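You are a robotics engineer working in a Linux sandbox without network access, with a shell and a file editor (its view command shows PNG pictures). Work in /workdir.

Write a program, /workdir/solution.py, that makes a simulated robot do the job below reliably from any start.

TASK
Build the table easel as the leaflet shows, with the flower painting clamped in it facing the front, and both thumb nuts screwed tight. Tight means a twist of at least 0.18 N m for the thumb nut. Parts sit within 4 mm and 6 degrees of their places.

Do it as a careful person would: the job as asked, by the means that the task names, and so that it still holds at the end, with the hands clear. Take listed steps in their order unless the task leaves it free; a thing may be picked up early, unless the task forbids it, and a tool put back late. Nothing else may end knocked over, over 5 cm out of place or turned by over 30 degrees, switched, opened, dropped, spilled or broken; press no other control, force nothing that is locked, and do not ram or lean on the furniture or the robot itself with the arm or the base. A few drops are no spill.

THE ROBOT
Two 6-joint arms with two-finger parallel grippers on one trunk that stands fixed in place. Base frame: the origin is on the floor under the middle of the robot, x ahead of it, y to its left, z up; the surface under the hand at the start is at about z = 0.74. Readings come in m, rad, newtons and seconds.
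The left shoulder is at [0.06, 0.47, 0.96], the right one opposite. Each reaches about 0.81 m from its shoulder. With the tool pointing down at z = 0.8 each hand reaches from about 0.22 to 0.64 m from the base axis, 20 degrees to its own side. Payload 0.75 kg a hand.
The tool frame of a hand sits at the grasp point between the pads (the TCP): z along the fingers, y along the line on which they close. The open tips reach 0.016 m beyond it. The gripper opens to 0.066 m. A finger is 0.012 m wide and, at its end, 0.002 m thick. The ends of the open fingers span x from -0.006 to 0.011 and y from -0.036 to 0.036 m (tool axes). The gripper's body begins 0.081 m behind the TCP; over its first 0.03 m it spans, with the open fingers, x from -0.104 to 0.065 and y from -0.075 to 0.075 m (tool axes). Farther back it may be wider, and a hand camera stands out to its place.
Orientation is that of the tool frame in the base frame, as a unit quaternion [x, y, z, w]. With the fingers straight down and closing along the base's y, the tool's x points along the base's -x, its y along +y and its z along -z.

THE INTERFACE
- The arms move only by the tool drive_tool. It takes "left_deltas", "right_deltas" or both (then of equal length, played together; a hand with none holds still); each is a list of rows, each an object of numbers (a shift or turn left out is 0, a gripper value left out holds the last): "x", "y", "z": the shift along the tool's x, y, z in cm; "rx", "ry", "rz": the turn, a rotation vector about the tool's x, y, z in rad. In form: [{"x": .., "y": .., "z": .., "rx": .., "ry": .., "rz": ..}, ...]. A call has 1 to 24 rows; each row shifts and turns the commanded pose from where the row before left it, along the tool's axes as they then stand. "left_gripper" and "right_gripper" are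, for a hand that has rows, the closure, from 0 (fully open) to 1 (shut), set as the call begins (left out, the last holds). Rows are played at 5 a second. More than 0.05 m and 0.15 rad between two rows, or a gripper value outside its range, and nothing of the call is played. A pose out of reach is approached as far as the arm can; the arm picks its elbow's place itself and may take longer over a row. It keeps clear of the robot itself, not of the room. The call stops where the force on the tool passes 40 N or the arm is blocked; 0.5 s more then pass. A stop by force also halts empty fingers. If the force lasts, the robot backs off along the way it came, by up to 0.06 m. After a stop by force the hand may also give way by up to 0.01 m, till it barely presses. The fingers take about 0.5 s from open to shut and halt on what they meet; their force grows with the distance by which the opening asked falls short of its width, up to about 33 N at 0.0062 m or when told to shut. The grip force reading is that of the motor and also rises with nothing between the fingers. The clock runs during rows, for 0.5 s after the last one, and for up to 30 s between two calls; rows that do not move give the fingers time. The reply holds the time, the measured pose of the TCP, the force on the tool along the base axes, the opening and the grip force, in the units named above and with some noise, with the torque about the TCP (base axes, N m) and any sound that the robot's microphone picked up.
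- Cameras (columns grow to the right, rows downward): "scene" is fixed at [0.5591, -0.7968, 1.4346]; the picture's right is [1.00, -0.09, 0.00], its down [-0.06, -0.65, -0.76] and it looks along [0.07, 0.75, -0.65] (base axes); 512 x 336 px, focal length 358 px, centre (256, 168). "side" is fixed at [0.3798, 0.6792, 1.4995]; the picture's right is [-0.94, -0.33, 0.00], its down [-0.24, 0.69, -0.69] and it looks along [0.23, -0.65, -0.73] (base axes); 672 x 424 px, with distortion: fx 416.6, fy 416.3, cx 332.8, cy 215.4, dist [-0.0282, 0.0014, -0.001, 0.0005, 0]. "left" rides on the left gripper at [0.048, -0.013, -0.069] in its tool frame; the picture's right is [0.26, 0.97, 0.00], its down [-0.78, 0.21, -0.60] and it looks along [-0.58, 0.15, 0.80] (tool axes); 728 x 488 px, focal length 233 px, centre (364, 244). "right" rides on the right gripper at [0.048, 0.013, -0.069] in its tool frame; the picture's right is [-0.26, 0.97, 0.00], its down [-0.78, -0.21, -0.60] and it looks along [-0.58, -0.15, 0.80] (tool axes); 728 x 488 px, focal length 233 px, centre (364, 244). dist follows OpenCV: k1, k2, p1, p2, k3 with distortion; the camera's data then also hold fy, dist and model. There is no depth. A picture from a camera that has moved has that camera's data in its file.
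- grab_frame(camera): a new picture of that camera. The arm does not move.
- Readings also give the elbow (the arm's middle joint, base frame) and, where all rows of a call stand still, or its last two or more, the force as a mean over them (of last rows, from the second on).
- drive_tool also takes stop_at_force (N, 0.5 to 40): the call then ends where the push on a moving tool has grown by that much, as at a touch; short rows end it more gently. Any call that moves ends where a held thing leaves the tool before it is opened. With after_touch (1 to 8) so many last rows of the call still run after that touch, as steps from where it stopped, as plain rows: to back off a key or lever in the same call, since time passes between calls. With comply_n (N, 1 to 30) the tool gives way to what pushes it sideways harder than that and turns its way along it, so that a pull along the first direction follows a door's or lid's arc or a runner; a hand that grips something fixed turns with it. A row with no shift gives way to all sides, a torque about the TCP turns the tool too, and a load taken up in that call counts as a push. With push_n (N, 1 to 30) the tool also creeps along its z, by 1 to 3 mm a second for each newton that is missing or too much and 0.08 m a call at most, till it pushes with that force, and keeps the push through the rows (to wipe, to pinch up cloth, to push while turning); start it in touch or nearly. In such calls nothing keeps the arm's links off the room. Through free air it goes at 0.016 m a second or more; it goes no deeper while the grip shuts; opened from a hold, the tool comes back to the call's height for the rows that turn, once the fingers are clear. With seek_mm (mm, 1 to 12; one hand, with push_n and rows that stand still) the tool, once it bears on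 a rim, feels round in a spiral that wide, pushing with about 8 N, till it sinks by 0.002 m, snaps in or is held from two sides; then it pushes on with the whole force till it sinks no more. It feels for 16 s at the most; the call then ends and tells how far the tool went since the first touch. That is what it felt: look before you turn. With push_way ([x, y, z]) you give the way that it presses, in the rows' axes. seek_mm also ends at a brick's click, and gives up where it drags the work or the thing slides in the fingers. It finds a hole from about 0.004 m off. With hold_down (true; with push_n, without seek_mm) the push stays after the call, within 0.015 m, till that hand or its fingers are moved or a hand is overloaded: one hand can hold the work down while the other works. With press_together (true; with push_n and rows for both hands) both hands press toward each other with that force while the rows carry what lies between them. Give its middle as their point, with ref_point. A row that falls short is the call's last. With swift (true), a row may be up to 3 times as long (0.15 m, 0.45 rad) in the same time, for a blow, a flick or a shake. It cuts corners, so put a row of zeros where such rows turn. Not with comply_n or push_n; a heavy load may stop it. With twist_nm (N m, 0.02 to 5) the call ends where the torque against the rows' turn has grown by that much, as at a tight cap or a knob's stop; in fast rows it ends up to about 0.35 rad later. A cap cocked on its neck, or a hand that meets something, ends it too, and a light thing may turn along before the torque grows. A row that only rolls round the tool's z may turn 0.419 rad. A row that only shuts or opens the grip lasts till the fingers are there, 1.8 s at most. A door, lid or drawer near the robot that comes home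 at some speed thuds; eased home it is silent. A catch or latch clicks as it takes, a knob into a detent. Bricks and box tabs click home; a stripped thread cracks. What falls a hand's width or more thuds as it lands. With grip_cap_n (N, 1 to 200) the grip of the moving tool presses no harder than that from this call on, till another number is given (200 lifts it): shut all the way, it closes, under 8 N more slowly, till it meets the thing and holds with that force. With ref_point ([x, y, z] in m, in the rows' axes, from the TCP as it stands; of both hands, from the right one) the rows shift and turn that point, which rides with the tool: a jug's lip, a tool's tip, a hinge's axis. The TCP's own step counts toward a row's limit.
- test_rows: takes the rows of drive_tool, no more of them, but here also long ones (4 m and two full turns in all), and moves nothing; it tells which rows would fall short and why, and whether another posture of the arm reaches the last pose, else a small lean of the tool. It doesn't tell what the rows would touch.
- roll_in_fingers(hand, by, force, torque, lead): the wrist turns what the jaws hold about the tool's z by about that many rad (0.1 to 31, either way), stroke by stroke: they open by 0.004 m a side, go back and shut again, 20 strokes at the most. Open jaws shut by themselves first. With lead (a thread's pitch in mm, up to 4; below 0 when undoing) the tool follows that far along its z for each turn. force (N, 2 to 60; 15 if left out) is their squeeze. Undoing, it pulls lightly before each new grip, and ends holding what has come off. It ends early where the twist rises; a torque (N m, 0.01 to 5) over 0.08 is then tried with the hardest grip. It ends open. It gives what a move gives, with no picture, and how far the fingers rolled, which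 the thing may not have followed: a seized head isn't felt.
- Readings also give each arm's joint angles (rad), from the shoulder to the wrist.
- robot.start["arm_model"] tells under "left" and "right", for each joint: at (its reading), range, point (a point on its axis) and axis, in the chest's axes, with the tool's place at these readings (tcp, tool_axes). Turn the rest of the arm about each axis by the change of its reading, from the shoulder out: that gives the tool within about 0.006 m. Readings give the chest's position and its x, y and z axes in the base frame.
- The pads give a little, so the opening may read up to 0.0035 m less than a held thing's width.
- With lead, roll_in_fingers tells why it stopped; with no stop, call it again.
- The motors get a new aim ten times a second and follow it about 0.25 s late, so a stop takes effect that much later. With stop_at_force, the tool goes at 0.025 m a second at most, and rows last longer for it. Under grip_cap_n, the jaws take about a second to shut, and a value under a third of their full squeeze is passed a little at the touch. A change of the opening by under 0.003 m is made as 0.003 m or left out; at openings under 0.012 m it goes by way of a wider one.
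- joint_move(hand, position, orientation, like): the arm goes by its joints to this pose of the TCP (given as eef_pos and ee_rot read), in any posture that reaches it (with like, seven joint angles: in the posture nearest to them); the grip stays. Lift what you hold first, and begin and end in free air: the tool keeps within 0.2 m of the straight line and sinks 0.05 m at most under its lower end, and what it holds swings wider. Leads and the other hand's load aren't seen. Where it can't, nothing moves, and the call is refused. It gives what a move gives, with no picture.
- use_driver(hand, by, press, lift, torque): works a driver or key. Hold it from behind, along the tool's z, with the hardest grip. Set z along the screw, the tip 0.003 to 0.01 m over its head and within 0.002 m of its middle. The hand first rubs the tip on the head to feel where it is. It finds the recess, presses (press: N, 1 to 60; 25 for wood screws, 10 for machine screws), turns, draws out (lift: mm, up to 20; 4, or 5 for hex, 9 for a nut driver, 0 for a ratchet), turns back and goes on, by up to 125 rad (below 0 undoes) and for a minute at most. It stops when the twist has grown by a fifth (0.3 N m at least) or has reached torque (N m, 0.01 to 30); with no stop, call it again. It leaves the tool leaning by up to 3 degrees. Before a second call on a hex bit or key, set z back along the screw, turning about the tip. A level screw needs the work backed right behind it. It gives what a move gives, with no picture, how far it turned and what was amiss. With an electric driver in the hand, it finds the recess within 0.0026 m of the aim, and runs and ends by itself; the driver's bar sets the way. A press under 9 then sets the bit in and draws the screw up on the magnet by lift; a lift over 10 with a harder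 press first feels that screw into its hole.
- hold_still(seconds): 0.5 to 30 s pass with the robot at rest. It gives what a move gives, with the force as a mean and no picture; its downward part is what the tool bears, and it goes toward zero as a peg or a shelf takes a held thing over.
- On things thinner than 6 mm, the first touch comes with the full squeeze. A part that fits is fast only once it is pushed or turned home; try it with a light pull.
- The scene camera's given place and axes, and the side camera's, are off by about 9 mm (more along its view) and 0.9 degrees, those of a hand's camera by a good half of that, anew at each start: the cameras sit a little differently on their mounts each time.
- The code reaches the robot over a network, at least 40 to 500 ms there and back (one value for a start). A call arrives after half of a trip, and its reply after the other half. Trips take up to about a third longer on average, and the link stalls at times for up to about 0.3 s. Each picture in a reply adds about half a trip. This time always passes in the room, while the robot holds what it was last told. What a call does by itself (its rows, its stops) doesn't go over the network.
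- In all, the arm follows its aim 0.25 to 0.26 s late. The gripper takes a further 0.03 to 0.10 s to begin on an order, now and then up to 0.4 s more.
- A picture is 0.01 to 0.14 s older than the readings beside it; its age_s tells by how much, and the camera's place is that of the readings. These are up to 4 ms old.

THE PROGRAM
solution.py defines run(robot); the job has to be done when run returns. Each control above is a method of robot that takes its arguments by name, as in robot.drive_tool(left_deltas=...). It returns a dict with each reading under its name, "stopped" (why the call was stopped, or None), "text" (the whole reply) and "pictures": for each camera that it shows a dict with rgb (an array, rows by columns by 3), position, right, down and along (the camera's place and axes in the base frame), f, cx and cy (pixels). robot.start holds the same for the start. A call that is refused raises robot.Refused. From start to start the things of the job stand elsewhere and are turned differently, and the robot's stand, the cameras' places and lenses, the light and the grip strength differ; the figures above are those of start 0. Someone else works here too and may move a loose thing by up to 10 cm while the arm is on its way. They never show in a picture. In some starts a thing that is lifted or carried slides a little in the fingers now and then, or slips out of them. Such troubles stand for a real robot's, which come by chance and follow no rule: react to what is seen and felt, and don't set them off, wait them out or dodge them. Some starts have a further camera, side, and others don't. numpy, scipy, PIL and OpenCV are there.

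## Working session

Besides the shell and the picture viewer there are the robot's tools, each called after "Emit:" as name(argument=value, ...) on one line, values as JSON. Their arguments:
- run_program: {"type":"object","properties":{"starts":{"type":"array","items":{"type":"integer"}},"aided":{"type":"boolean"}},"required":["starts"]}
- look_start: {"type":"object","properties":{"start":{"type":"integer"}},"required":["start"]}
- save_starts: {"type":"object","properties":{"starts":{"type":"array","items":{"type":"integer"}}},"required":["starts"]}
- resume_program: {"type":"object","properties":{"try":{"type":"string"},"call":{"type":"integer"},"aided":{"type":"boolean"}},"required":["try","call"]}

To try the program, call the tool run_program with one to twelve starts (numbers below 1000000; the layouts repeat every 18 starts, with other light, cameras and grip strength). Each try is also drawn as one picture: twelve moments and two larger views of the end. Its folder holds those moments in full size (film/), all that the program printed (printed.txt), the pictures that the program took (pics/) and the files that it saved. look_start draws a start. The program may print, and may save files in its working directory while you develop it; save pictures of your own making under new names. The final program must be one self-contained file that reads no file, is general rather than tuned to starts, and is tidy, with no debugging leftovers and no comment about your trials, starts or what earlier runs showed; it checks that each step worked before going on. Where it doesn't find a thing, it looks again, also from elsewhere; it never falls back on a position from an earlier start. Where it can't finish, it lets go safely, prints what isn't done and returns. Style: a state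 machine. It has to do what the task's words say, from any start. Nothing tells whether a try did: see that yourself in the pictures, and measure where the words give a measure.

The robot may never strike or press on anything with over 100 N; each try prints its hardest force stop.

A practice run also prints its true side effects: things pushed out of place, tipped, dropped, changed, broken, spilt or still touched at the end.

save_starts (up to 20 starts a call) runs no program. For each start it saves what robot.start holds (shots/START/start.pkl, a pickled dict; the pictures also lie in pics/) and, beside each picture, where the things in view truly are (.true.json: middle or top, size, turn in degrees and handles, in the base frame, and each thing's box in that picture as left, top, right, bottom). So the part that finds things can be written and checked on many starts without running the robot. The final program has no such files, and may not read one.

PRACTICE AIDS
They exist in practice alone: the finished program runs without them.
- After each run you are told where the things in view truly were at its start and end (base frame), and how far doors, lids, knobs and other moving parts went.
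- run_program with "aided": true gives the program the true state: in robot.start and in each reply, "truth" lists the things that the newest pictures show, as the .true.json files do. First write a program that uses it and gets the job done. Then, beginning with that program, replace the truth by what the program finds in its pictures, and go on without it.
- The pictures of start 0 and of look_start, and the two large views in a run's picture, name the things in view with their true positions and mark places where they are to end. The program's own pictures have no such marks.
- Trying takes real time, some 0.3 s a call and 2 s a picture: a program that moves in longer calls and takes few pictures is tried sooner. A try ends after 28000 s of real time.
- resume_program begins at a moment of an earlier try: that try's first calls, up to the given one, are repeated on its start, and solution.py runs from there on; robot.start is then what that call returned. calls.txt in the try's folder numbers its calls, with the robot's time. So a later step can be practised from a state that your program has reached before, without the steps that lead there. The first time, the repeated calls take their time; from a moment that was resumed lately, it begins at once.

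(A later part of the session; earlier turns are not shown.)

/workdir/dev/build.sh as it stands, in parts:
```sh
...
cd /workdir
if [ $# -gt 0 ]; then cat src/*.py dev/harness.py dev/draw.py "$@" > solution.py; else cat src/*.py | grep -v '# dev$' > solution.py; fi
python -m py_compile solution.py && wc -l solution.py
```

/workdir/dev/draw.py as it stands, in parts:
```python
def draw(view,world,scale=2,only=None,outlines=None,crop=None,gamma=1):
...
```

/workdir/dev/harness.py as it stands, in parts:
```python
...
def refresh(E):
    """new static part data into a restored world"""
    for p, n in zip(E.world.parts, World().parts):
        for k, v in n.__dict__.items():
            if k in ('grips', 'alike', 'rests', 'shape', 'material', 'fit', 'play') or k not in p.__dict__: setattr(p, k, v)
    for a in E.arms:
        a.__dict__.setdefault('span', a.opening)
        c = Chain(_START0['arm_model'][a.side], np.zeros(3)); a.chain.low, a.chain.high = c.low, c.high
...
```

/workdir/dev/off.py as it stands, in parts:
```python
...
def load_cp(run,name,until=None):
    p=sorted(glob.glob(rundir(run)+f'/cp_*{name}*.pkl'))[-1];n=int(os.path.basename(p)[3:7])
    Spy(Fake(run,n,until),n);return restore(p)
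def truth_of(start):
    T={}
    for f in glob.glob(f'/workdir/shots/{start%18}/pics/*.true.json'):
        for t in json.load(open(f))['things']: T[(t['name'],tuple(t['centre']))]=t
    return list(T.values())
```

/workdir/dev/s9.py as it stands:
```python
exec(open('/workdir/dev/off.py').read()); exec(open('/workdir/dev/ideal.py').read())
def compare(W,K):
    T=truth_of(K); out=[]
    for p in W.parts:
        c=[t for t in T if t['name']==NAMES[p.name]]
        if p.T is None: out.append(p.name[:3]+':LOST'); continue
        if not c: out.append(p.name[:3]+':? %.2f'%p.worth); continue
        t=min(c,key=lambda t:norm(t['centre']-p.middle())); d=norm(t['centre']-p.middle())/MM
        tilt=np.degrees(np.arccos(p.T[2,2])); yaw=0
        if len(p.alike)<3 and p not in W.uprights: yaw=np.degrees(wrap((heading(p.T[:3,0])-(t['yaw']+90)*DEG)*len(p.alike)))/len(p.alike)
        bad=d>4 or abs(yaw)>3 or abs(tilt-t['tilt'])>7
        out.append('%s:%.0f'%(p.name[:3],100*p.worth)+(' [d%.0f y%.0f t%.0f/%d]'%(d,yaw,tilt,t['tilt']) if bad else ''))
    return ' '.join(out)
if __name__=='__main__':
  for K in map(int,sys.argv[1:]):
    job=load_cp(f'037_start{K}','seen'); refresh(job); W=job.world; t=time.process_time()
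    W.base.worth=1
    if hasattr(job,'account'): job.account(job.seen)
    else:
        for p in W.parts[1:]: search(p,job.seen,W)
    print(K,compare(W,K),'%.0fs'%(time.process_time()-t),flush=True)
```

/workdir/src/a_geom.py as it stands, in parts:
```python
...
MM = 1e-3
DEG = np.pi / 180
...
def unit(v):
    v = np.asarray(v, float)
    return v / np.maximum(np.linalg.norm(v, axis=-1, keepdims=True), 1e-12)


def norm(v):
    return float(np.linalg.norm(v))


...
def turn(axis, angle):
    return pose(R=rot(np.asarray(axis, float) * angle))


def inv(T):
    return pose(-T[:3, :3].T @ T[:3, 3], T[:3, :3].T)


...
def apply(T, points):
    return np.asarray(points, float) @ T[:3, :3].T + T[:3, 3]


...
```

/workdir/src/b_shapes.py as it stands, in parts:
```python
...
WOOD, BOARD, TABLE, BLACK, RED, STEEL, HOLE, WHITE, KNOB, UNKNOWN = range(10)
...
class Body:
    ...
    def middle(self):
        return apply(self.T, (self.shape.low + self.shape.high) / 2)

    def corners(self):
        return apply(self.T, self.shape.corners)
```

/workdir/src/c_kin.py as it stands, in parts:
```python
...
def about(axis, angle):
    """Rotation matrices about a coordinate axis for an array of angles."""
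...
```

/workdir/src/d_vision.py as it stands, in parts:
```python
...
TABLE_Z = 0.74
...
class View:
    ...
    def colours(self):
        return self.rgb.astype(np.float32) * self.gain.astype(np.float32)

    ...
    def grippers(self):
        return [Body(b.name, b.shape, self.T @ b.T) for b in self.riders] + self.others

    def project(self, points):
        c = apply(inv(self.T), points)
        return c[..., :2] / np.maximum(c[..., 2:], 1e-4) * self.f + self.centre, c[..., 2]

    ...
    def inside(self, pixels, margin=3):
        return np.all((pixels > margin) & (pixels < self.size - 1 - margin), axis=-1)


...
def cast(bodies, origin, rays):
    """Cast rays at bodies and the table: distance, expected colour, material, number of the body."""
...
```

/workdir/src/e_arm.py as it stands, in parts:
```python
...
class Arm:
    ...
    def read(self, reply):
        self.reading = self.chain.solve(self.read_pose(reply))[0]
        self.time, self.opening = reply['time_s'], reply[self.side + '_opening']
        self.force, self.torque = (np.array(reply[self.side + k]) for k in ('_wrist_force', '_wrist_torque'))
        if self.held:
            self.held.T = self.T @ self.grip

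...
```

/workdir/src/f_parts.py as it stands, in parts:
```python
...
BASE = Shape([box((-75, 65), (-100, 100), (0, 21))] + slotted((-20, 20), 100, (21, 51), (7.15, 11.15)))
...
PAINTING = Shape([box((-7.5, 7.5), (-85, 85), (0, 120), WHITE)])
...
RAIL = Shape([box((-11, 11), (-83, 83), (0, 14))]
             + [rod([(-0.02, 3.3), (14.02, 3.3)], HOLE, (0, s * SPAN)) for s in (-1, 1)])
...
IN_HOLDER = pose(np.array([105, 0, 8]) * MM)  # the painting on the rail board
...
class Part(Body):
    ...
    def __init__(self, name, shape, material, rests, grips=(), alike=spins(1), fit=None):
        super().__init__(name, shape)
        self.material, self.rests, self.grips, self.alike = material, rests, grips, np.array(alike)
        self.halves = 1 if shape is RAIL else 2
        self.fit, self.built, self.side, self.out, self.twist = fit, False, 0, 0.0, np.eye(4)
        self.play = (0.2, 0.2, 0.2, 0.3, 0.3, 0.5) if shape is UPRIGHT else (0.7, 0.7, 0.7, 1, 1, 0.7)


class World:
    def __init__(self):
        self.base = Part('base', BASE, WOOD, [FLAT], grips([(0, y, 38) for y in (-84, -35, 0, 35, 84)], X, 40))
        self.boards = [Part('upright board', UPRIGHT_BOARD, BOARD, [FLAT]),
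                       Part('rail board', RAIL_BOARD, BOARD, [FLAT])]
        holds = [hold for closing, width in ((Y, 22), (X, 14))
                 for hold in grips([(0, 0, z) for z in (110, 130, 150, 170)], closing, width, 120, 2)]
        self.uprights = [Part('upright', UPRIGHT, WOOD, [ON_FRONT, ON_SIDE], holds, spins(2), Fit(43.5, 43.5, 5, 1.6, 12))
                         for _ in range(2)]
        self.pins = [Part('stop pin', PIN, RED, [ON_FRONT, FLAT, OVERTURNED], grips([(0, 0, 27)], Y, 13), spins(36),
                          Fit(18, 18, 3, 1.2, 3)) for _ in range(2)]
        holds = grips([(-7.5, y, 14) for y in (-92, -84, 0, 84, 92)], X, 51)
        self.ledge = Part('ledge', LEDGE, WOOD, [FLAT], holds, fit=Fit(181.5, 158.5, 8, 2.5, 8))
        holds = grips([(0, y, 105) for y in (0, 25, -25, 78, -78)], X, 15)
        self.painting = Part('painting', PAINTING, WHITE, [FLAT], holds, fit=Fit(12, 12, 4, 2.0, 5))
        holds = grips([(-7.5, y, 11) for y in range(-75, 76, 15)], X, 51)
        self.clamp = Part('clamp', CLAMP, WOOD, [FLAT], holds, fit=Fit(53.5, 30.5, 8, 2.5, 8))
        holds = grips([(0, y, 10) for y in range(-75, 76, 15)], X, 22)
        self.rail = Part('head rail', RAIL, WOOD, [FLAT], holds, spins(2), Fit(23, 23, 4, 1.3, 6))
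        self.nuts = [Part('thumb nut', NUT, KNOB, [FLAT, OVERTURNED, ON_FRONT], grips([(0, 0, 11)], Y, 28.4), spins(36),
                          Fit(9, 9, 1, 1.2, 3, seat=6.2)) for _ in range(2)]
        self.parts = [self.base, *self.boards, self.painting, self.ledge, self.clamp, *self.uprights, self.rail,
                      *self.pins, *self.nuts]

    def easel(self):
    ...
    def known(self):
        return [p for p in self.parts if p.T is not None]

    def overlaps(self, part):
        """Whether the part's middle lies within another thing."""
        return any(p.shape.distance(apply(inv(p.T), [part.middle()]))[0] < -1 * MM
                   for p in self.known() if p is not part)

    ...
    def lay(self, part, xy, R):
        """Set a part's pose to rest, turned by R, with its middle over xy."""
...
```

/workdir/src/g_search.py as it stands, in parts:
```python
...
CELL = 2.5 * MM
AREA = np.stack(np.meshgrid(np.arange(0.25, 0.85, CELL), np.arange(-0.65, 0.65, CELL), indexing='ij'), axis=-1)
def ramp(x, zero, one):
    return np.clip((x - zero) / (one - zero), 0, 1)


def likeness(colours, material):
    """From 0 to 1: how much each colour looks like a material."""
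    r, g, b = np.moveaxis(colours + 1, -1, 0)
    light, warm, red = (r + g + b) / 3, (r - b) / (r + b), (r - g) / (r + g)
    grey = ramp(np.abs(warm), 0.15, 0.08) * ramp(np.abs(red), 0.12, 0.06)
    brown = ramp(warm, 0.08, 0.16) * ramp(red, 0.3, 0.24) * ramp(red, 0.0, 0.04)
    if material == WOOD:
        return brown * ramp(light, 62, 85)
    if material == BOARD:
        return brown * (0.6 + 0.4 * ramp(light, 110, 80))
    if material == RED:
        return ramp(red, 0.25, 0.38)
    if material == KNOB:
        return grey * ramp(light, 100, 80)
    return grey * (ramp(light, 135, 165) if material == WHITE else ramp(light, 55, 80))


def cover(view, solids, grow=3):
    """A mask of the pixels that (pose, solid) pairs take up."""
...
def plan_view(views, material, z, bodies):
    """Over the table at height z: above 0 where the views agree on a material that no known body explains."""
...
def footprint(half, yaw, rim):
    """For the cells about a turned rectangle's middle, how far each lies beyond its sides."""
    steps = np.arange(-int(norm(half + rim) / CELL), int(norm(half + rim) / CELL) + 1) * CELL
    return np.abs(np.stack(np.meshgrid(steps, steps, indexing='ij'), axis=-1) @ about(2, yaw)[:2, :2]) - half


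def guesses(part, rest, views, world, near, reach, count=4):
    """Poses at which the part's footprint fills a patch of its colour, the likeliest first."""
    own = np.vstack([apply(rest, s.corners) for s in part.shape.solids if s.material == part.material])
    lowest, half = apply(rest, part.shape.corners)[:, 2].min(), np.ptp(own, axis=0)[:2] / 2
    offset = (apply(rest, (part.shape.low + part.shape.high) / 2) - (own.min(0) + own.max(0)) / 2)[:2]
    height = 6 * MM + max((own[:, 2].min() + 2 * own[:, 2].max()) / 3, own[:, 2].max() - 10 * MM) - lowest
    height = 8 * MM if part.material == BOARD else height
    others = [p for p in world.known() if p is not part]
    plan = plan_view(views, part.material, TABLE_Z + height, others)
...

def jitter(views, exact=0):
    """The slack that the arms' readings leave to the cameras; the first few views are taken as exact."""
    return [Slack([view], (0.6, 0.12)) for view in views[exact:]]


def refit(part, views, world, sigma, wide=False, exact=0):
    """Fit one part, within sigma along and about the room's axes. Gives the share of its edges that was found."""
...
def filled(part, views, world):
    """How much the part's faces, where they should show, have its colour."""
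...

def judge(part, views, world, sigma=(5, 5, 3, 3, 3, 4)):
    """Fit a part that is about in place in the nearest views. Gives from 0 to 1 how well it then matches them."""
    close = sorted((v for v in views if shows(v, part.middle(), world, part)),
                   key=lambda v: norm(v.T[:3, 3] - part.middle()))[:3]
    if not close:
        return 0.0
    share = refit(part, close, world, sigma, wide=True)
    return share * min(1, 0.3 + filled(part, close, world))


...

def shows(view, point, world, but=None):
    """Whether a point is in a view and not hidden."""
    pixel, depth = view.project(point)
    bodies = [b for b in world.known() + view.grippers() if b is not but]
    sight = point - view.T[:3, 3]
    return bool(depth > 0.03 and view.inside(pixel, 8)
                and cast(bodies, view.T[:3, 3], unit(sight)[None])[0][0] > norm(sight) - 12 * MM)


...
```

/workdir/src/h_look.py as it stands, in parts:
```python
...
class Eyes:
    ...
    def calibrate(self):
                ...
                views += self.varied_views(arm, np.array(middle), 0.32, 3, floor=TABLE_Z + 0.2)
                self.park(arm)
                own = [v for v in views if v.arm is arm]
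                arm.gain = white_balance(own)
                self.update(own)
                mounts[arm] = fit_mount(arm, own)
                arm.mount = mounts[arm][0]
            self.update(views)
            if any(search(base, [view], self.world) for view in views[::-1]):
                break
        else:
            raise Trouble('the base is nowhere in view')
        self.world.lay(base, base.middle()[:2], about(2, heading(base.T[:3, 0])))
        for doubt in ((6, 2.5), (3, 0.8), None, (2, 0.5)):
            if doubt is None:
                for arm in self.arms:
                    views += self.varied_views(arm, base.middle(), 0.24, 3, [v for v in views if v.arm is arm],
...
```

View /workdir/start0/pics/000_scene.png

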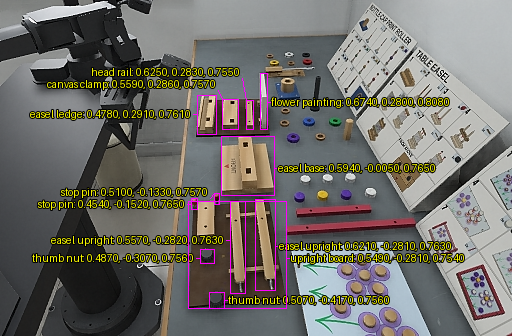

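```bash
cd /workdir && cat > dev/s11.py <<'EOF'
exec(open('/workdir/dev/s9.py').read().split("if __name__")[0])
for K in range(18):
    T=truth_of(K); g=lambda n:[t for t in T if t['name']==n]
    b=g('easel base')[0]['centre']; p=g('flower painting')[0]; r=[t for t in T if 'board' in t['name']]
    print(K,'paint',p['yaw'],p['tilt'],(np.array(p['centre'])-b)*1000,[ (t['name'][:3],t['yaw']) for t in r],'pins',[list(((np.array(t['centre'])-b)*1000).round().astype(int)[:2]) for t in g('stop pin')],'nuts',[list(((np.array(t['centre'])-b)*1000).round().astype(int)[:2])+[t['tilt']] for t in g('thumb nut')])
ims=[]
for K in (1,4,8):
    job=load_cp(f'037_start{K}','seen'); p=[t for t in truth_of(K) if t['name']=='flower painting'][0]
    vs=sorted(job.seen,key=lambda v:norm(v.T[:3,3]-p['centre']))
    for v in [v for v in vs if v.inside(v.project(np.array(p['centre']))[0],40)][:2]:
        c=np.clip(v.project(np.array(p['centre']))[0],130,v.size-130).astype(int)
        ims.append(np.clip(v.colours()[c[1]-130:c[1]+130,c[0]-130:c[0]+130,::-1],0,255).astype(np.uint8))
cv2.imwrite('v/a.png',np.vstack([np.hstack(ims[0::2]),np.hstack(ims[1::2])]))
EOF
python dev/s11.py | sed 's/np.int64//g; s/[()]//g'
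```

```text
0 paint -93.0 0 [ 80. 285.  43.] ['upr', -90.0] pins [[-140, -147], [-84, -128]] nuts [[-107, -302, 0], [-87, -412, 0]]
1 paint -88.0 0 [ 72. 290.  43.] ['upr', -86.0] pins [[-93, -161], [-136, -154]] nuts [[-100, -305, 0], [-96, -422, 0]]
2 paint -94.0 0 [ 88. 291.  43.] ['rai', -94.0, 'upr', -94.0] pins [[-161, -341], [-154, -395]] nuts [[-131, -296, 0], [-119, -357, 0]]
3 paint -86.0 0 [ 84. 286.  43.] ['upr', -86.0] pins [[-108, -189], [-19, -135]] nuts [[-132, -289, 0], [-117, -386, 0]]
4 paint -93.0 0 [ 64. 239.  43.] ['upr', -87.0, 'rai', -93.0] pins [[-147, -151], [-78, -213]] nuts [[-125, -282, 0], [-135, -423, 24]]
5 paint -92.0 0 [ 61. 236.  43.] ['rai', -92.0, 'upr', -95.0] pins [[-147, -241], [-142, -178]] nuts [[-90, -303, 0], [-109, -372, 0]]
6 paint -97.0 0 [ 67. 255.  43.] ['upr', -95.0, 'rai', -97.0] pins [[-129, -166], [-158, -271]] nuts [[-113, -313, 0], [-132, -363, 0]]
7 paint -91.0 0 [ 51. 283.  43.] ['upr', -89.0, 'rai', -91.0] pins [[-154, -178], [62, -229]] nuts [[-112, -275, 0], [-113, -402, 0]]
8 paint -89.0 0 [ 83. 235.  43.] ['upr', -92.0, 'rai', -89.0] pins [[-149, -152], [59, -218]] nuts [[-112, -311, 0], [-102, -396, 0]]
9 paint -91.0 0 [ 72. 272.  43.] ['upr', -87.0, 'rai', -91.0] pins [[-89, -168], [55, -250]] nuts [[-118, -309, 0], [-124, -374, 0]]
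10 paint -92.0 0 [ 82. 301.  43.] ['upr', -82.0, 'rai', -92.0] pins [[-30, -124], [38, -236]] nuts [[-135, -320, 0], [-107, -391, 0]]
11 paint -89.0 0 [ 65. 237.  43.] ['rai', -89.0, 'upr', -92.0] pins [[-145, -226], [-64, -141]] nuts [[-98, -286, 0], [-117, -407, 28]]
12 paint -96.0 0 [ 79. 237.  43.] ['upr', -88.0] pins [[-144, -152], [-89, -332]] nuts [[-107, -284, 0], [-120, -386, 0]]
13 paint -98.0 0 [ 74. 242.  43.] ['upr', -92.0, 'rai', -98.0] pins [[-150, -385], [-87, -471]] nuts [[-99, -274, 0], [-113, -329, 0]]
14 paint -87.0 0 [ 93. 283.  43.] ['upr', -87.0] pins [[-73, -288], [-146, -239]] nuts [[-105, -338, 0], [-106, -387, 0]]
15 paint -89.0 0 [ 81. 262.  43.] ['upr', -93.0, 'rai', -89.0, 'peg', -90.0] pins [[-153, -189], [60, -344]] nuts [[-122, -292, 0], [-110, -361, 0]]
16 paint -87.0 0 [ 81. 303.  43.] ['upr', -87.0, 'rai', -87.0] pins [[-79, -180], [-148, -354]] nuts [[-112, -297, 0], [-86, -418, 0]]
17 paint -93.0 0 [ 85. 246.  43.] ['upr', -92.0, 'rai', -93.0] pins [[-98, -257], [-145, -324]] nuts [[-92, -346, 0], [-103, -412, 0]]
```

View /workdir/v/a.png

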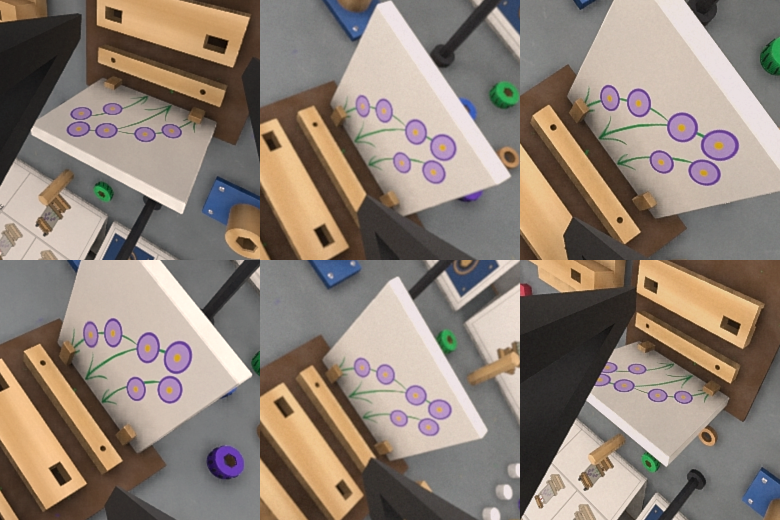

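```bash
cd /workdir && cp -r src src_old2 && cat > dev/s12.py <<'EOF'
exec(open('/workdir/dev/s9.py').read().split("if __name__")[0])
ims=[]
for K in (3,16,4,11):
    job=load_cp(f'037_start{K}','seen'); row=[]
    T=truth_of(K); b=[t for t in T if t['name']=='easel base'][0]
    off=job.world.base.middle()-b['centre']
    for p in [t for t in T if t['name']=='thumb nut']:
        c0=np.array(p['centre'])+off
        vs=sorted(job.seen,key=lambda v:norm(v.T[:3,3]-c0))
        for v in [v for v in vs if v.inside(v.project(c0)[0],40)][:3]:
            c=np.clip(v.project(c0)[0],36,v.size-36).astype(int)
            row.append(cv2.resize(np.clip(v.colours()[c[1]-36:c[1]+36,c[0]-36:c[0]+36,::-1],0,255).astype(np.uint8),None,fx=2,fy=2,interpolation=cv2.INTER_CUBIC))
            px=v.project(c0+Z*0.008)[0].round().astype(int); print(K,v.colours()[px[1]-2:px[1]+3,px[0]-2:px[0]+3].mean((0,1)).round(),end=' ')
    print()
    ims.append(np.hstack((row+[row[0]*0]*6)[:6]))
cv2.imwrite('v/a.png',np.vstack(ims))
EOF
python dev/s12.py
```

```text
3 [62. 60. 61.] 3 [43. 39. 36.] 3 [93. 89. 91.] 3 [73. 71. 73.] 3 [62. 60. 61.] 3 [77. 75. 77.] 
16 [92. 88. 90.] 16 [73. 69. 71.] 16 [60. 58. 59.] 16 [64. 61. 63.] 16 [60. 58. 59.] 16 [73. 70. 71.] 
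4 [65. 63. 63.] 4 [87. 83. 84.] 4 [64. 61. 63.] 4 [73. 69. 71.] 4 [57. 55. 56.] 4 [63. 62. 61.] 
11 [58. 55. 56.] 11 [64. 61. 62.] 11 [78. 75. 76.] 11 [67. 65. 66.] 11 [51. 48. 49.] 11 [59. 57. 58.] 
```

View /workdir/v/a.png

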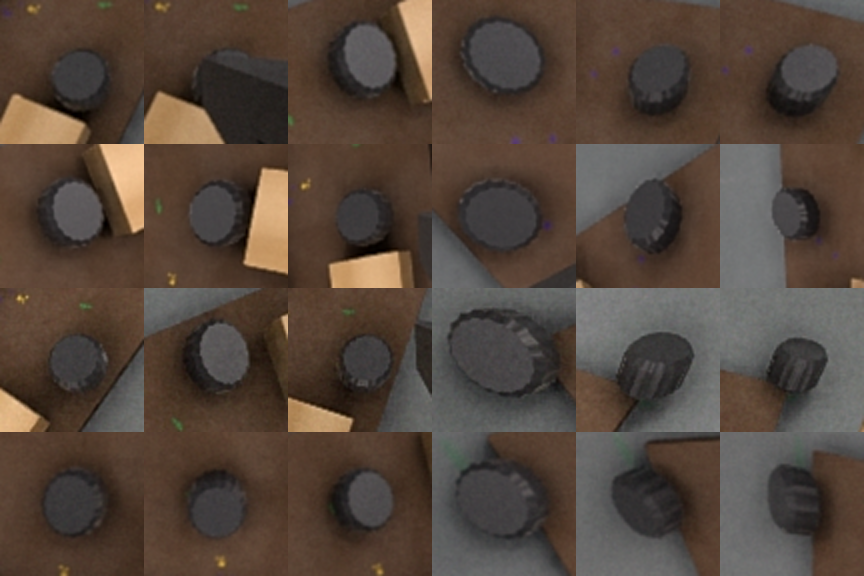

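```bash
cd /workdir && python - <<'EOF'
import re
p='src/g_search.py'; s=open(p).read()
s=s.replace('''        return grey * ramp(light, 100, 80)
    return grey * (ramp(light, 135, 165) if material == WHITE else ramp(light, 55, 80))
''','''        return grey * ramp(light, 110, 78)
    return ramp(warm, 0.2, 0.13) * ramp(light, 125, 150)
''')
a=s.index('def guesses('); b=s.index('def jitter(')
s=s[:a]+'''def around(points, margin):
    """A mask of the table's cells within a margin of some points' hull."""
    a = np.arange(12) * np.pi / 6
    walls = ConvexHull(np.vstack(np.atleast_2d(points)[:, None, :2] + margin * np.c_[np.cos(a), np.sin(a)])).equations
    return (AREA @ walls[:, :2].T + walls[:, 2]).max(-1) < 0


def guesses(part, rest, views, world, area, count=4):
    """Places (xy, turn) in an area at which the part's footprint fills a patch of its colour, the likeliest first."""
    own = np.vstack([apply(rest, s.corners) for s in part.shape.solids if s.material == part.material])
    lowest, half = apply(rest, part.shape.corners)[:, 2].min(), np.ptp(own, axis=0)[:2] / 2
    offset = (apply(rest, (part.shape.low + part.shape.high) / 2) - (own.min(0) + own.max(0)) / 2)[:2]
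    height = 6 * MM + max((own[:, 2].min() + 2 * own[:, 2].max()) / 3, own[:, 2].max() - 10 * MM) - lowest
    heights = [8 * MM] if part.material == BOARD else [height, height / 2] if height > 60 * MM else [height]
    others = [p for p in world.known() if p is not part]
    plan = np.min([plan_view(views, part.material, TABLE_Z + h, others) for h in heights], axis=0)
    rim = np.clip(0.6 * half.min(), 5 * MM, 12 * MM)
    yaws = np.arange(0, np.pi, 4 * DEG) if half.max() > 20 * MM else [0]
    scores = []
    for yaw in yaws:
        out = footprint(half, yaw, rim)
        inside, ring = out.max(-1) <= 0, (out.max(-1) > CELL) & (out.max(-1) < rim + CELL)
        ends = ring & (out[..., half.argmax()] > CELL)
        kernel = inside / inside.sum() - 0.5 * ring / ring.sum() - 0.15 * ends / max(ends.sum(), 1)
        scores.append(cv2.filter2D(plan, -1, kernel.astype(np.float32), borderType=cv2.BORDER_CONSTANT))
    score, which = np.where(area, np.max(scores, axis=0), -1), np.argmax(scores, axis=0)
    upright_round = len(yaws) == 1 and abs(rest[2, 2]) > 0.9
    turns = [0] if upright_round else np.arange(8) * np.pi / 4 if len(yaws) == 1 else np.arange(part.halves) * np.pi
    places = []
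    for _ in range(count):
        cell = np.unravel_index(score.argmax(), score.shape)
        if score[cell] < 0.25:
            break
        places += [(AREA[cell] + about(2, yaw)[:2, :2] @ offset, about(2, yaw) @ rest[:3, :3])
                   for yaw in yaws[which[cell]] + np.array(turns)]
        score[np.linalg.norm(AREA - AREA[cell], axis=-1) < max(25 * MM, 0.3 * half.max())] = -1
    return places


'''+s[b:]
a=s.index('def judge('); b=s.index('def shows(')
s=s[:a]+'''def spilt(part, views, world):
    """How much the part's colour goes on beyond its outline, where no other thing explains it."""
    values = []
    for view in views:
        own = [(part.T, s) for s in part.shape.solids]
        others = [(b.T, s) for b in world.known() + view.grippers() for s in b.shape.solids
                  if s.material in (part.material, BLACK)]
        ring = cover(view, own, 13) & ~cover(view, own + others, 7)
        values.extend(likeness(view.rgb[ring] * view.gain, part.material))
    return np.sum(values) / (len(values) + 3)


def judge(part, views, world, sigma=(5, 5, 3, 3, 3, 4)):
    """Fit a part that is about in place in the nearest views. Gives from 0 to 1 how well it then matches them."""
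    close = sorted((v for v in views if shows(v, part.middle(), world, part)),
                   key=lambda v: norm(v.T[:3, 3] - part.middle()))[:3]
    if not close:
        return 0.0
    share = refit(part, close, world, sigma, wide=True) * min(1, 0.3 + filled(part, close, world))
    share *= 1 - spilt(part, close, world) * (1.5 if part.material == RED else 0.4)
    return 0.0 if world.overlaps(part) else share


def search(part, views, world, area, hint=None, least=0.45):
    """Look for a part in some views and set its pose, None if it is not there. Says whether it was found."""
    results = [(0.0, 0.0, None)]

    def weigh(odd, *sigma):
        results.append((judge(part, views, world, *sigma) - odd, odd, part.T))
        results.sort(key=lambda r: -r[0])

    if hint is not None:
        part.T = hint
        weigh(-0.1)
    for rest in part.rests:
        part.T = None
        for xy, R in guesses(part, rest, views, world, area) if results[0][0] < 0.8 else ():
            if results[0][0] < 0.88:
                world.lay(part, xy, R)
                weigh(0.15 * (rest is not part.rests[0] and len(part.alike) > 2))
    for worth, odd, part.T in results[:2] if results[0][0] < 0.88 else ():
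        if part.T is not None and part not in world.boards:
            weigh(odd + 0.05, (4, 4, 3, 12, 12, 4))
    part.worth = results[0][0]  # dev
    part.T = results[0][2] if results[0][0] > least else None
    return part.T is not None


def painted(painting, views, world):
    """The share of strongly coloured pixels on the painting's front and on its back, as far as the views show them."""
    shares, grid = [], np.mgrid[-60:61:6, 25:100:5].reshape(2, -1).T
    for face in (-1, 1):
        points, colours = apply(painting.T, np.c_[np.full(len(grid), 7.5 * face), grid] * MM), np.zeros((0, 3))
        for view in views:
            pixels, depth = view.project(points)
            sight = points - view.T[:3, 3]
            far = cast(world.known() + view.grippers(), view.T[:3, 3], unit(sight))[0]
            seen = view.inside(pixels) & (depth > 0.03) & (far > np.linalg.norm(sight, axis=1) - 1 * MM)
            pixels = pixels[seen & (unit(sight) @ painting.T[:3, 0] * face < -0.25)].round().astype(int)
            colours = np.vstack([colours, view.rgb[pixels[:, 1], pixels[:, 0]] * view.gain])
        shares.append(np.mean(np.ptp(colours, axis=1) > 0.27 * colours.max(1)) if len(colours) > 50 else 0.05)
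    return shares


'''+s[b:]
open(p,'w').write(s)

p='src/f_parts.py'; s=open(p).read()
s=s.replace("self.halves = 1 if shape is RAIL else 2","self.halves = 1 if shape in (RAIL, PAINTING) else 2")
s=s.replace('''        self.parts = [self.base, *self.boards, self.painting, self.ledge, self.clamp, *self.uprights, self.rail,
                      *self.pins, *self.nuts]
''','''        self.parts = [self.base, self.painting, *self.boards, self.ledge, self.clamp, *self.uprights, self.rail,
                      *self.pins, *self.nuts]
        self.home = None  # the base's pose at the start

    def worktop(self):
        """Corners of the part of the table that the kit takes up."""
        return np.vstack([apply(self.home, BASE.corners)] + [b.corners() for b in self.boards if b.T is not None])
''')
open(p,'w').write(s)

p='src/h_look.py'; s=open(p).read()
s=s.replace("search(base, [view], self.world) for","search(base, [view], self.world, around(np.array(middle), 0.4)) for")
s+='''
    def account(self, views, parts):
        """Find those of some parts that are not known, on and about the boards before anywhere else."""
        world, painting = self.world, self.world.painting
        for part in parts:
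            hint = painting.T @ inv(IN_HOLDER) if part is world.boards[1] and painting.T is not None else None
            large = part is painting or part in world.boards
            for margin in (0.35,) if large else (0.04, 0.14):
                least = 0.3 if part in world.boards else 0.45 if margin < 0.1 or large else 0.6
                if part.T is None and search(part, views, world, around(world.worktop(), margin), hint, least):
                    if part is painting and np.argmax(painted(part, views, world)):
                        part.T = part.T @ turn(Z, np.pi)
'''
open(p,'w').write(s)

p='dev/s9.py'; s=open(p).read()
s=s.replace("T=truth_of(K); out=[]","T=truth_of(K); out=[]; off=W.base.middle()-[t for t in T if t['name']=='easel base'][0]['centre']")
s=s.replace("t['centre']-p.middle()","t['centre']+off-p.middle()").replace("d>4","d>7")
a=s.index("    if hasattr(job,'account')"); b=s.index("    print(K,")
s=s[:a]+"    W.home=W.base.T; job.account(job.seen,[W.painting,*W.boards]+W.parts[4:]); print(np.round(painted(W.painting,job.seen,W),2)*100 if W.painting.T is not None else '',end=' ')\n"+s[b:]
open(p,'w').write(s)
EOF
(python dev/s9.py 1 3 4 5 6 > /tmp/a.txt 2>&1 &) ; python dev/s9.py 8 11 13 16; sleep 15; cat /tmp/a.txt
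```

```text
[93.  5.] 8 bas:100 upr:93 [d542 y-178 t1/0] rai:74 [d523 y-4 t0/0] pai:52 [d563 y-4 t1/0] led:LOST cla:49 [d488 y176 t5/0] upr:91 [d25 y0 t90/90] upr:70 [d198 y0 t90/90] hea:LOST sto:60 sto:LOST thu:83 thu:83 47s
[98.  5.] 11 bas:100 upr:99 [d513 y-178 t1/0] rai:69 [d499 y-3 t0/0] pai:69 [d119 y-1 t0/0] led:98 cla:92 upr:93 [d25 y0 t90/90] upr:93 [d24 y0 t90/90] hea:93 sto:61 sto:60 thu:83 thu:57 [d2 y0 t4/28] 32s
[98.  5.] 13 bas:100 upr:96 [d525 y174 t0/0] rai:72 [d521 y6 t0/0] pai:65 [d120 y0 t0/0] led:98 cla:46 [d34 y-178 t6/0] upr:92 [d24 y0 t90/90] upr:93 [d24 y0 t90/90] hea:94 sto:57 sto:LOST thu:77 thu:71 43s
[96.  5.] 16 bas:100 upr:95 [d615 y1 t2/0] rai:81 [d594 y0 t0/0] pai:60 [d116 y0 t0/0] led:LOST cla:90 upr:94 [d25 y0 t90/90] upr:93 [d23 y0 t89/90] hea:94 sto:85 sto:85 thu:92 thu:67 34s
 1 bas:100 upr:96 [d599 y-3 t1/0] rai:? 0.78 pai:LOST led:72 cla:47 [d539 y-178 t9/0] upr:94 [d24 y0 t90/90] upr:54 [d160 y0 t89/90] hea:48 sto:64 sto:53 thu:89 thu:74 39s
[93.  5.] 3 bas:100 upr:95 [d596 y-1 t1/0] rai:? 0.80 pai:70 [d117 y-1 t0/0] led:96 cla:91 upr:91 [d25 y0 t89/90] upr:94 [d25 y0 t89/90] hea:91 sto:64 sto:63 thu:97 thu:LOST 38s
[98.  5.] 4 bas:100 upr:79 [d522 y173 t0/0] rai:74 [d514 y6 t0/0] pai:65 [d118 y-0 t0/0] led:88 cla:51 [d34 y-0 t2/0] upr:88 [d23 y0 t90/90] upr:91 [d24 y0 t90/90] hea:94 sto:62 sto:60 thu:67 thu:66 41s
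[99.  5.] 5 bas:100 upr:99 [d556 y-177 t1/0] rai:79 [d549 y-2 t0/0] pai:66 [d121 y0 t0/0] led:45 [d80 y0 t0/0] cla:LOST upr:92 [d23 y0 t89/90] upr:93 [d23 y0 t89/90] hea:95 sto:57 sto:51 thu:97 thu:68 36s
```

```bash
cd /workdir && python - <<'EOF'
p='dev/harness.py'; s=open(p).read()
s=s.replace("    for p, n in zip(E.world.parts, World().parts):\n","""    fresh = World(); names = [p.name for p in fresh.parts]; E.world.parts.sort(key=lambda p: names.index(p.name))
    for k, v in fresh.__dict__.items(): E.world.__dict__.setdefault(k, v)
    for p, n in zip(E.world.parts, fresh.parts):
""").replace("'fit', 'play')","'fit', 'play', 'halves')")
open(p,'w').write(s)
p='dev/s9.py'; s=open(p).read()
s=s.replace("[W.painting,*W.boards]+W.parts[4:]","W.parts[1:]").replace("bad=d>7 or abs(yaw)>3","bad=d>(27 if p in W.uprights else 7) or abs(yaw)>3")
open(p,'w').write(s)
EOF
(python dev/s9.py 1 3 4 5 6 > /tmp/a.txt 2>&1 &) ; python dev/s9.py 8 11 13 16; sleep 25; cat /tmp/a.txt
```

```text
[5. 5.] 8 bas:100 pai:93 upr:73 rai:74 [d12 y-1 t0/0] led:70 cla:91 upr:91 upr:91 hea:94 sto:60 sto:54 thu:84 thu:80 31s
[8. 5.] 11 bas:100 pai:97 upr:69 rai:90 led:98 cla:93 upr:93 upr:93 hea:93 sto:61 sto:60 thu:83 thu:57 [d2 y0 t4/28] 27s
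[6. 5.] 13 bas:100 pai:93 upr:72 rai:94 led:97 cla:91 upr:92 upr:93 hea:94 sto:57 sto:LOST thu:77 thu:71 38s
[7. 5.] 16 bas:100 pai:92 upr:81 rai:84 led:90 cla:90 upr:94 upr:93 hea:94 sto:85 sto:85 thu:92 thu:67 29s
[8. 5.] 1 bas:100 pai:96 upr:78 rai:? 0.77 led:95 cla:95 upr:94 upr:94 hea:96 sto:64 sto:53 thu:89 thu:74 32s
[7. 5.] 3 bas:100 pai:92 upr:80 rai:? 0.83 led:79 cla:91 upr:91 upr:94 hea:91 sto:64 sto:63 thu:97 thu:LOST 38s
[5. 3.] 4 bas:100 pai:77 [d3 y179 t0/0] upr:74 rai:73 [d16 y-0 t0/0] led:78 cla:89 upr:88 upr:91 hea:94 sto:62 sto:60 thu:67 thu:66 41s
[5. 5.] 5 bas:100 pai:95 upr:79 rai:86 led:96 cla:98 upr:92 upr:93 hea:95 sto:57 sto:51 thu:97 thu:68 37s
```

```bash
cd /workdir && cat > dev/s13.py <<'EOF'
exec(open('/workdir/dev/s9.py').read().split("if __name__")[0])
K=int(sys.argv[1]); job=load_cp(f'037_start{K}','seen'); refresh(job); W=job.world; W.home=W.base.T
job.account(job.seen,W.parts[1:9])
_j=judge; ims=[]
def judge(part,views,world,*a):
    b=part.middle(); w=_j(part,views,world,*a)
    close = sorted((v for v in views if shows(v, part.middle(), world, part)), key=lambda v: norm(v.T[:3, 3] - part.middle()))[:3]
    print(part.name,b/MM,part.middle()/MM,'tilt %.0f w %.2f fill %.2f spill %.2f'%(np.degrees(np.arccos(part.T[2,2])),w,filled(part,close,world),spilt(part,close,world)),a, [round(norm(v.T[:3, 3] - part.middle()),2) for v in close])
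    if w>0.3 and len(ims)<6:
        row=[]
        for v in close:
            c=np.clip(v.project(part.middle())[0],25,v.size-25).astype(int); row.append(draw(v,world.known(),4,crop=(*(c-25),*(c+25))))
        ims.append(np.hstack((row+[row[0]*0]*3)[:3]))
    return w
for n in sys.argv[2:]: job.account(job.seen,getattr(W,n))
ims+= [ims[0]*0]*(len(ims)%2)
cv2.imwrite('v/a.png',np.hstack([np.vstack(ims[0::2]),np.vstack(ims[1::2])]))
EOF
python dev/s13.py 3 nuts pins 2>&1 | cut -c1-150 | head -50
```

```text
thumb nut [ 475.  -397.5  756.1] [ 474.3 -396.4  756.9] tilt 1 w 0.97 fill 0.98 spill 0.00 () [0.23, 0.28, 0.31]
thumb nut [ 570.  -130.   748.5] [ 573.4 -116.   751.1] tilt 1 w 0.06 fill 0.68 spill 0.41 () [0.23, 0.26, 0.27]
thumb nut [ 475. -395.  774.] [ 474.2 -396.2  757.8] tilt 2 w 0.00 fill 0.97 spill 0.00 () [0.23, 0.28, 0.31]
thumb nut [ 545.  -130.   748.5] [ 542.8 -112.2  748.4] tilt 1 w 0.11 fill 0.68 spill 0.36 () [0.27, 0.28, 0.29]
thumb nut [ 570.  -130.   748.5] [ 573.2 -117.8  750.2] tilt 179 w 0.02 fill 0.82 spill 0.50 () [0.24, 0.27, 0.29]
thumb nut [ 475. -395.  774.] [ 474.1 -396.2  756.8] tilt 177 w 0.00 fill 0.96 spill 0.00 () [0.23, 0.28, 0.31]
thumb nut [ 545.  -130.   748.5] [ 547.  -113.2  749.2] tilt 180 w 0.07 fill 0.66 spill 0.40 () [0.27, 0.28, 0.29]
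thumb nut [ 572.5 -125.   754.3] [ 575.1 -107.6  757.7] tilt 93 w 0.00 fill 0.07 spill 0.32 () [0.23, 0.25, 0.28]
thumb nut [ 572.5 -125.   754.3] [ 576.2 -119.8  755.4] tilt 90 w 0.07 fill 0.75 spill 0.39 () [0.23, 0.26, 0.27]
thumb nut [ 572.5 -125.   754.3] [ 574.5 -107.4  755.4] tilt 91 w 0.00 fill 0.01 spill 0.31 () [0.23, 0.25, 0.28]
thumb nut [ 572.5 -125.   754.3] [ 574.  -108.3  756.6] tilt 88 w 0.00 fill 0.06 spill 0.33 () [0.23, 0.25, 0.28]
thumb nut [ 572.5 -125.   754.3] [ 576.9 -108.6  757.6] tilt 87 w 0.00 fill 0.08 spill 0.33 () [0.23, 0.25, 0.28]
thumb nut [ 572.5 -125.   754.3] [ 573.1 -119.7  754.5] tilt 92 w 0.06 fill 0.68 spill 0.40 () [0.23, 0.26, 0.27]
thumb nut [ 572.5 -125.   754.3] [ 574.1 -120.2  750.9] tilt 91 w 0.07 fill 0.82 spill 0.44 () [0.24, 0.26, 0.27]
thumb nut [ 572.5 -125.   754.3] [ 572.9 -108.2  759.1] tilt 92 w 0.00 fill 0.09 spill 0.34 () [0.23, 0.25, 0.28]
thumb nut [ 475.  -395.   779.8] [ 473.3 -395.2  759.4] tilt 91 w 0.00 fill 0.96 spill 0.00 () [0.23, 0.28, 0.3]
thumb nut [ 475.  -395.   779.8] [ 475.1 -394.2  759.4] tilt 87 w 0.00 fill 0.98 spill 0.00 () [0.23, 0.28, 0.3]
thumb nut [ 475.  -395.   779.7] [ 474.3 -392.9  760.1] tilt 89 w 0.00 fill 0.97 spill 0.00 () [0.23, 0.28, 0.3]
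thumb nut [ 475.  -395.   779.8] [ 473.4 -390.2  765.2] tilt 89 w 0.37 fill 0.93 spill 0.00 () [0.23, 0.27, 0.3]
thumb nut [ 475.  -395.   779.8] [ 472.5 -395.1  759.5] tilt 89 w 0.00 fill 0.97 spill 0.00 () [0.23, 0.28, 0.3]
thumb nut [ 475.  -395.   779.8] [ 474.3 -395.1  759.4] tilt 91 w 0.00 fill 0.97 spill 0.00 () [0.23, 0.28, 0.3]
thumb nut [ 475.  -395.   779.7] [ 474.4 -394.5  759.5] tilt 92 w 0.00 fill 0.97 spill 0.00 () [0.23, 0.28, 0.3]
thumb nut [ 475.  -395.   779.8] [ 474.1 -395.1  759.7] tilt 90 w 0.00 fill 0.97 spill 0.00 () [0.23, 0.28, 0.3]
thumb nut [ 642.5 -465.   754.3] [ 652.5 -459.1  756.3] tilt 88 w 0.22 fill 0.52 spill 0.15 () [0.4, 0.65]
thumb nut [ 642.5 -465.   754.3] [ 650.4 -465.9  758.6] tilt 88 w 0.14 fill 0.53 spill 0.17 () [0.4, 0.66]
thumb nut [ 642.5 -465.   754.3] [ 651.2 -462.   756.6] tilt 90 w 0.17 fill 0.52 spill 0.15 () [0.4, 0.66]
thumb nut [ 642.5 -465.   754.3] [ 651.7 -463.5  754.7] tilt 91 w 0.20 fill 0.51 spill 0.14 () [0.4, 0.66]
thumb nut [ 642.5 -465.   754.3] [ 654.2 -456.5  754.8] tilt 91 w 0.11 fill 0.56 spill 0.13 () [0.4, 0.65, 0.66]
thumb nut [ 642.5 -465.   754.3] [ 653.2 -466.5  755.7] tilt 91 w 0.18 fill 0.50 spill 0.18 () [0.41, 0.66]
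thumb nut [ 642.5 -465.   754.3] [ 651.2 -461.9  756.5] tilt 89 w 0.14 fill 0.45 spill 0.15 () [0.4, 0.66]
thumb nut [ 642.5 -465.   754.3] [ 649.8 -462.2  757.9] tilt 90 w 0.14 fill 0.47 spill 0.14 () [0.4, 0.66]
thumb nut [ 647.5 -427.5  754.3] [ 660.1 -423.7  751.5] tilt 89 w 0.18 fill 0.64 spill 0.25 () [0.3, 0.38, 0.39]
thumb nut [ 647.5 -427.5  754.3] [ 658.  -425.4  753.8] tilt 86 w 0.22 fill 0.65 spill 0.26 () [0.3, 0.38, 0.39]
thumb nut [ 647.5 -427.5  761.9] [ 654.  -428.5  757.2] tilt 88 w 0.13 fill 0.61 spill 0.23 () [0.29, 0.37, 0.39]
thumb nut [ 647.5 -427.5  754.3] [ 656.7 -424.7  753.2] tilt 91 w 0.12 fill 0.63 spill 0.23 () [0.3, 0.38, 0.39]
thumb nut [ 647.5 -427.5  754.3] [ 658.6 -423.6  752.6] tilt 91 w 0.16 fill 0.63 spill 0.25 () [0.3, 0.38, 0.39]
thumb nut [ 647.5 -427.5  754.3] [ 656.7 -424.8  754.8] tilt 94 w 0.17 fill 0.60 spill 0.26 () [0.3, 0.37, 0.39]
thumb nut [ 647.5 -427.5  761.9] [ 654.9 -428.6  756.8] tilt 90 w 0.15 fill 0.56 spill 0.23 () [0.29, 0.37, 0.39]
thumb nut [ 647.5 -427.5  754.3] [ 658.9 -423.3  751.6] tilt 88 w 0.17 fill 0.58 spill 0.24 () [0.3, 0.38, 0.39]
thumb nut [ 473.4 -390.2  765.2] [ 473.9 -395.4  757.3] tilt 68 w 0.00 fill 0.97 spill 0.00 ((4, 4, 3, 12, 12, 4),) [0.23, 0.28, 0.31]
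thumb nut [ 542.8 -112.2  748.4] [ 539.  -105.4  746.6] tilt 16 w 0.00 fill 0.10 spill 0.28 ((4, 4, 3, 12, 12, 4),) [0.4]
thumb nut [ 570.  -130.   748.5] [ 573.4 -116.   751.1] tilt 1 w 0.06 fill 0.68 spill 0.41 () [0.23, 0.26, 0.27]
thumb nut [305.  -72.5 748.5] [308.2 -71.1 746.9] tilt 1 w 0.12 fill 0.65 spill 0.66 () [0.28, 0.33, 0.38]
thumb nut [ 475. -395.  774.] [ 474.2 -396.2  757.8] tilt 2 w 0.00 fill 0.97 spill 0.00 () [0.23, 0.28, 0.31]
thumb nut [ 300.  -240.   748.5] [ 311.  -236.3  744.8] tilt 1 w 0.02 fill 0.00 spill 0.00 () [0.41, 0.44]
thumb nut [ 570.  -130.   748.5] [ 573.2 -117.8  750.2] tilt 179 w 0.02 fill 0.82 spill 0.50 () [0.24, 0.27, 0.29]
thumb nut [305.  -72.5 748.5] [298.2 -71.2 746.4] tilt 178 w 0.08 fill 0.95 spill 0.82 () [0.28, 0.39]
thumb nut [ 475. -395.  774.] [ 474.1 -396.2  756.8] tilt 177 w 0.00 fill 0.96 spill 0.00 () [0.23, 0.28, 0.31]
thumb nut [ 300.  -240.   748.5] [ 310.7 -234.6  744. ] tilt 179 w 0.03 fill 0.20 spill 0.33 () [0.26, 0.41, 0.44]
thumb nut [305.  -72.5 754.3] [299.4 -71.2 755.5] tilt 91 w 0.08 fill 0.94 spill 0.78 () [0.27, 0.38]
```

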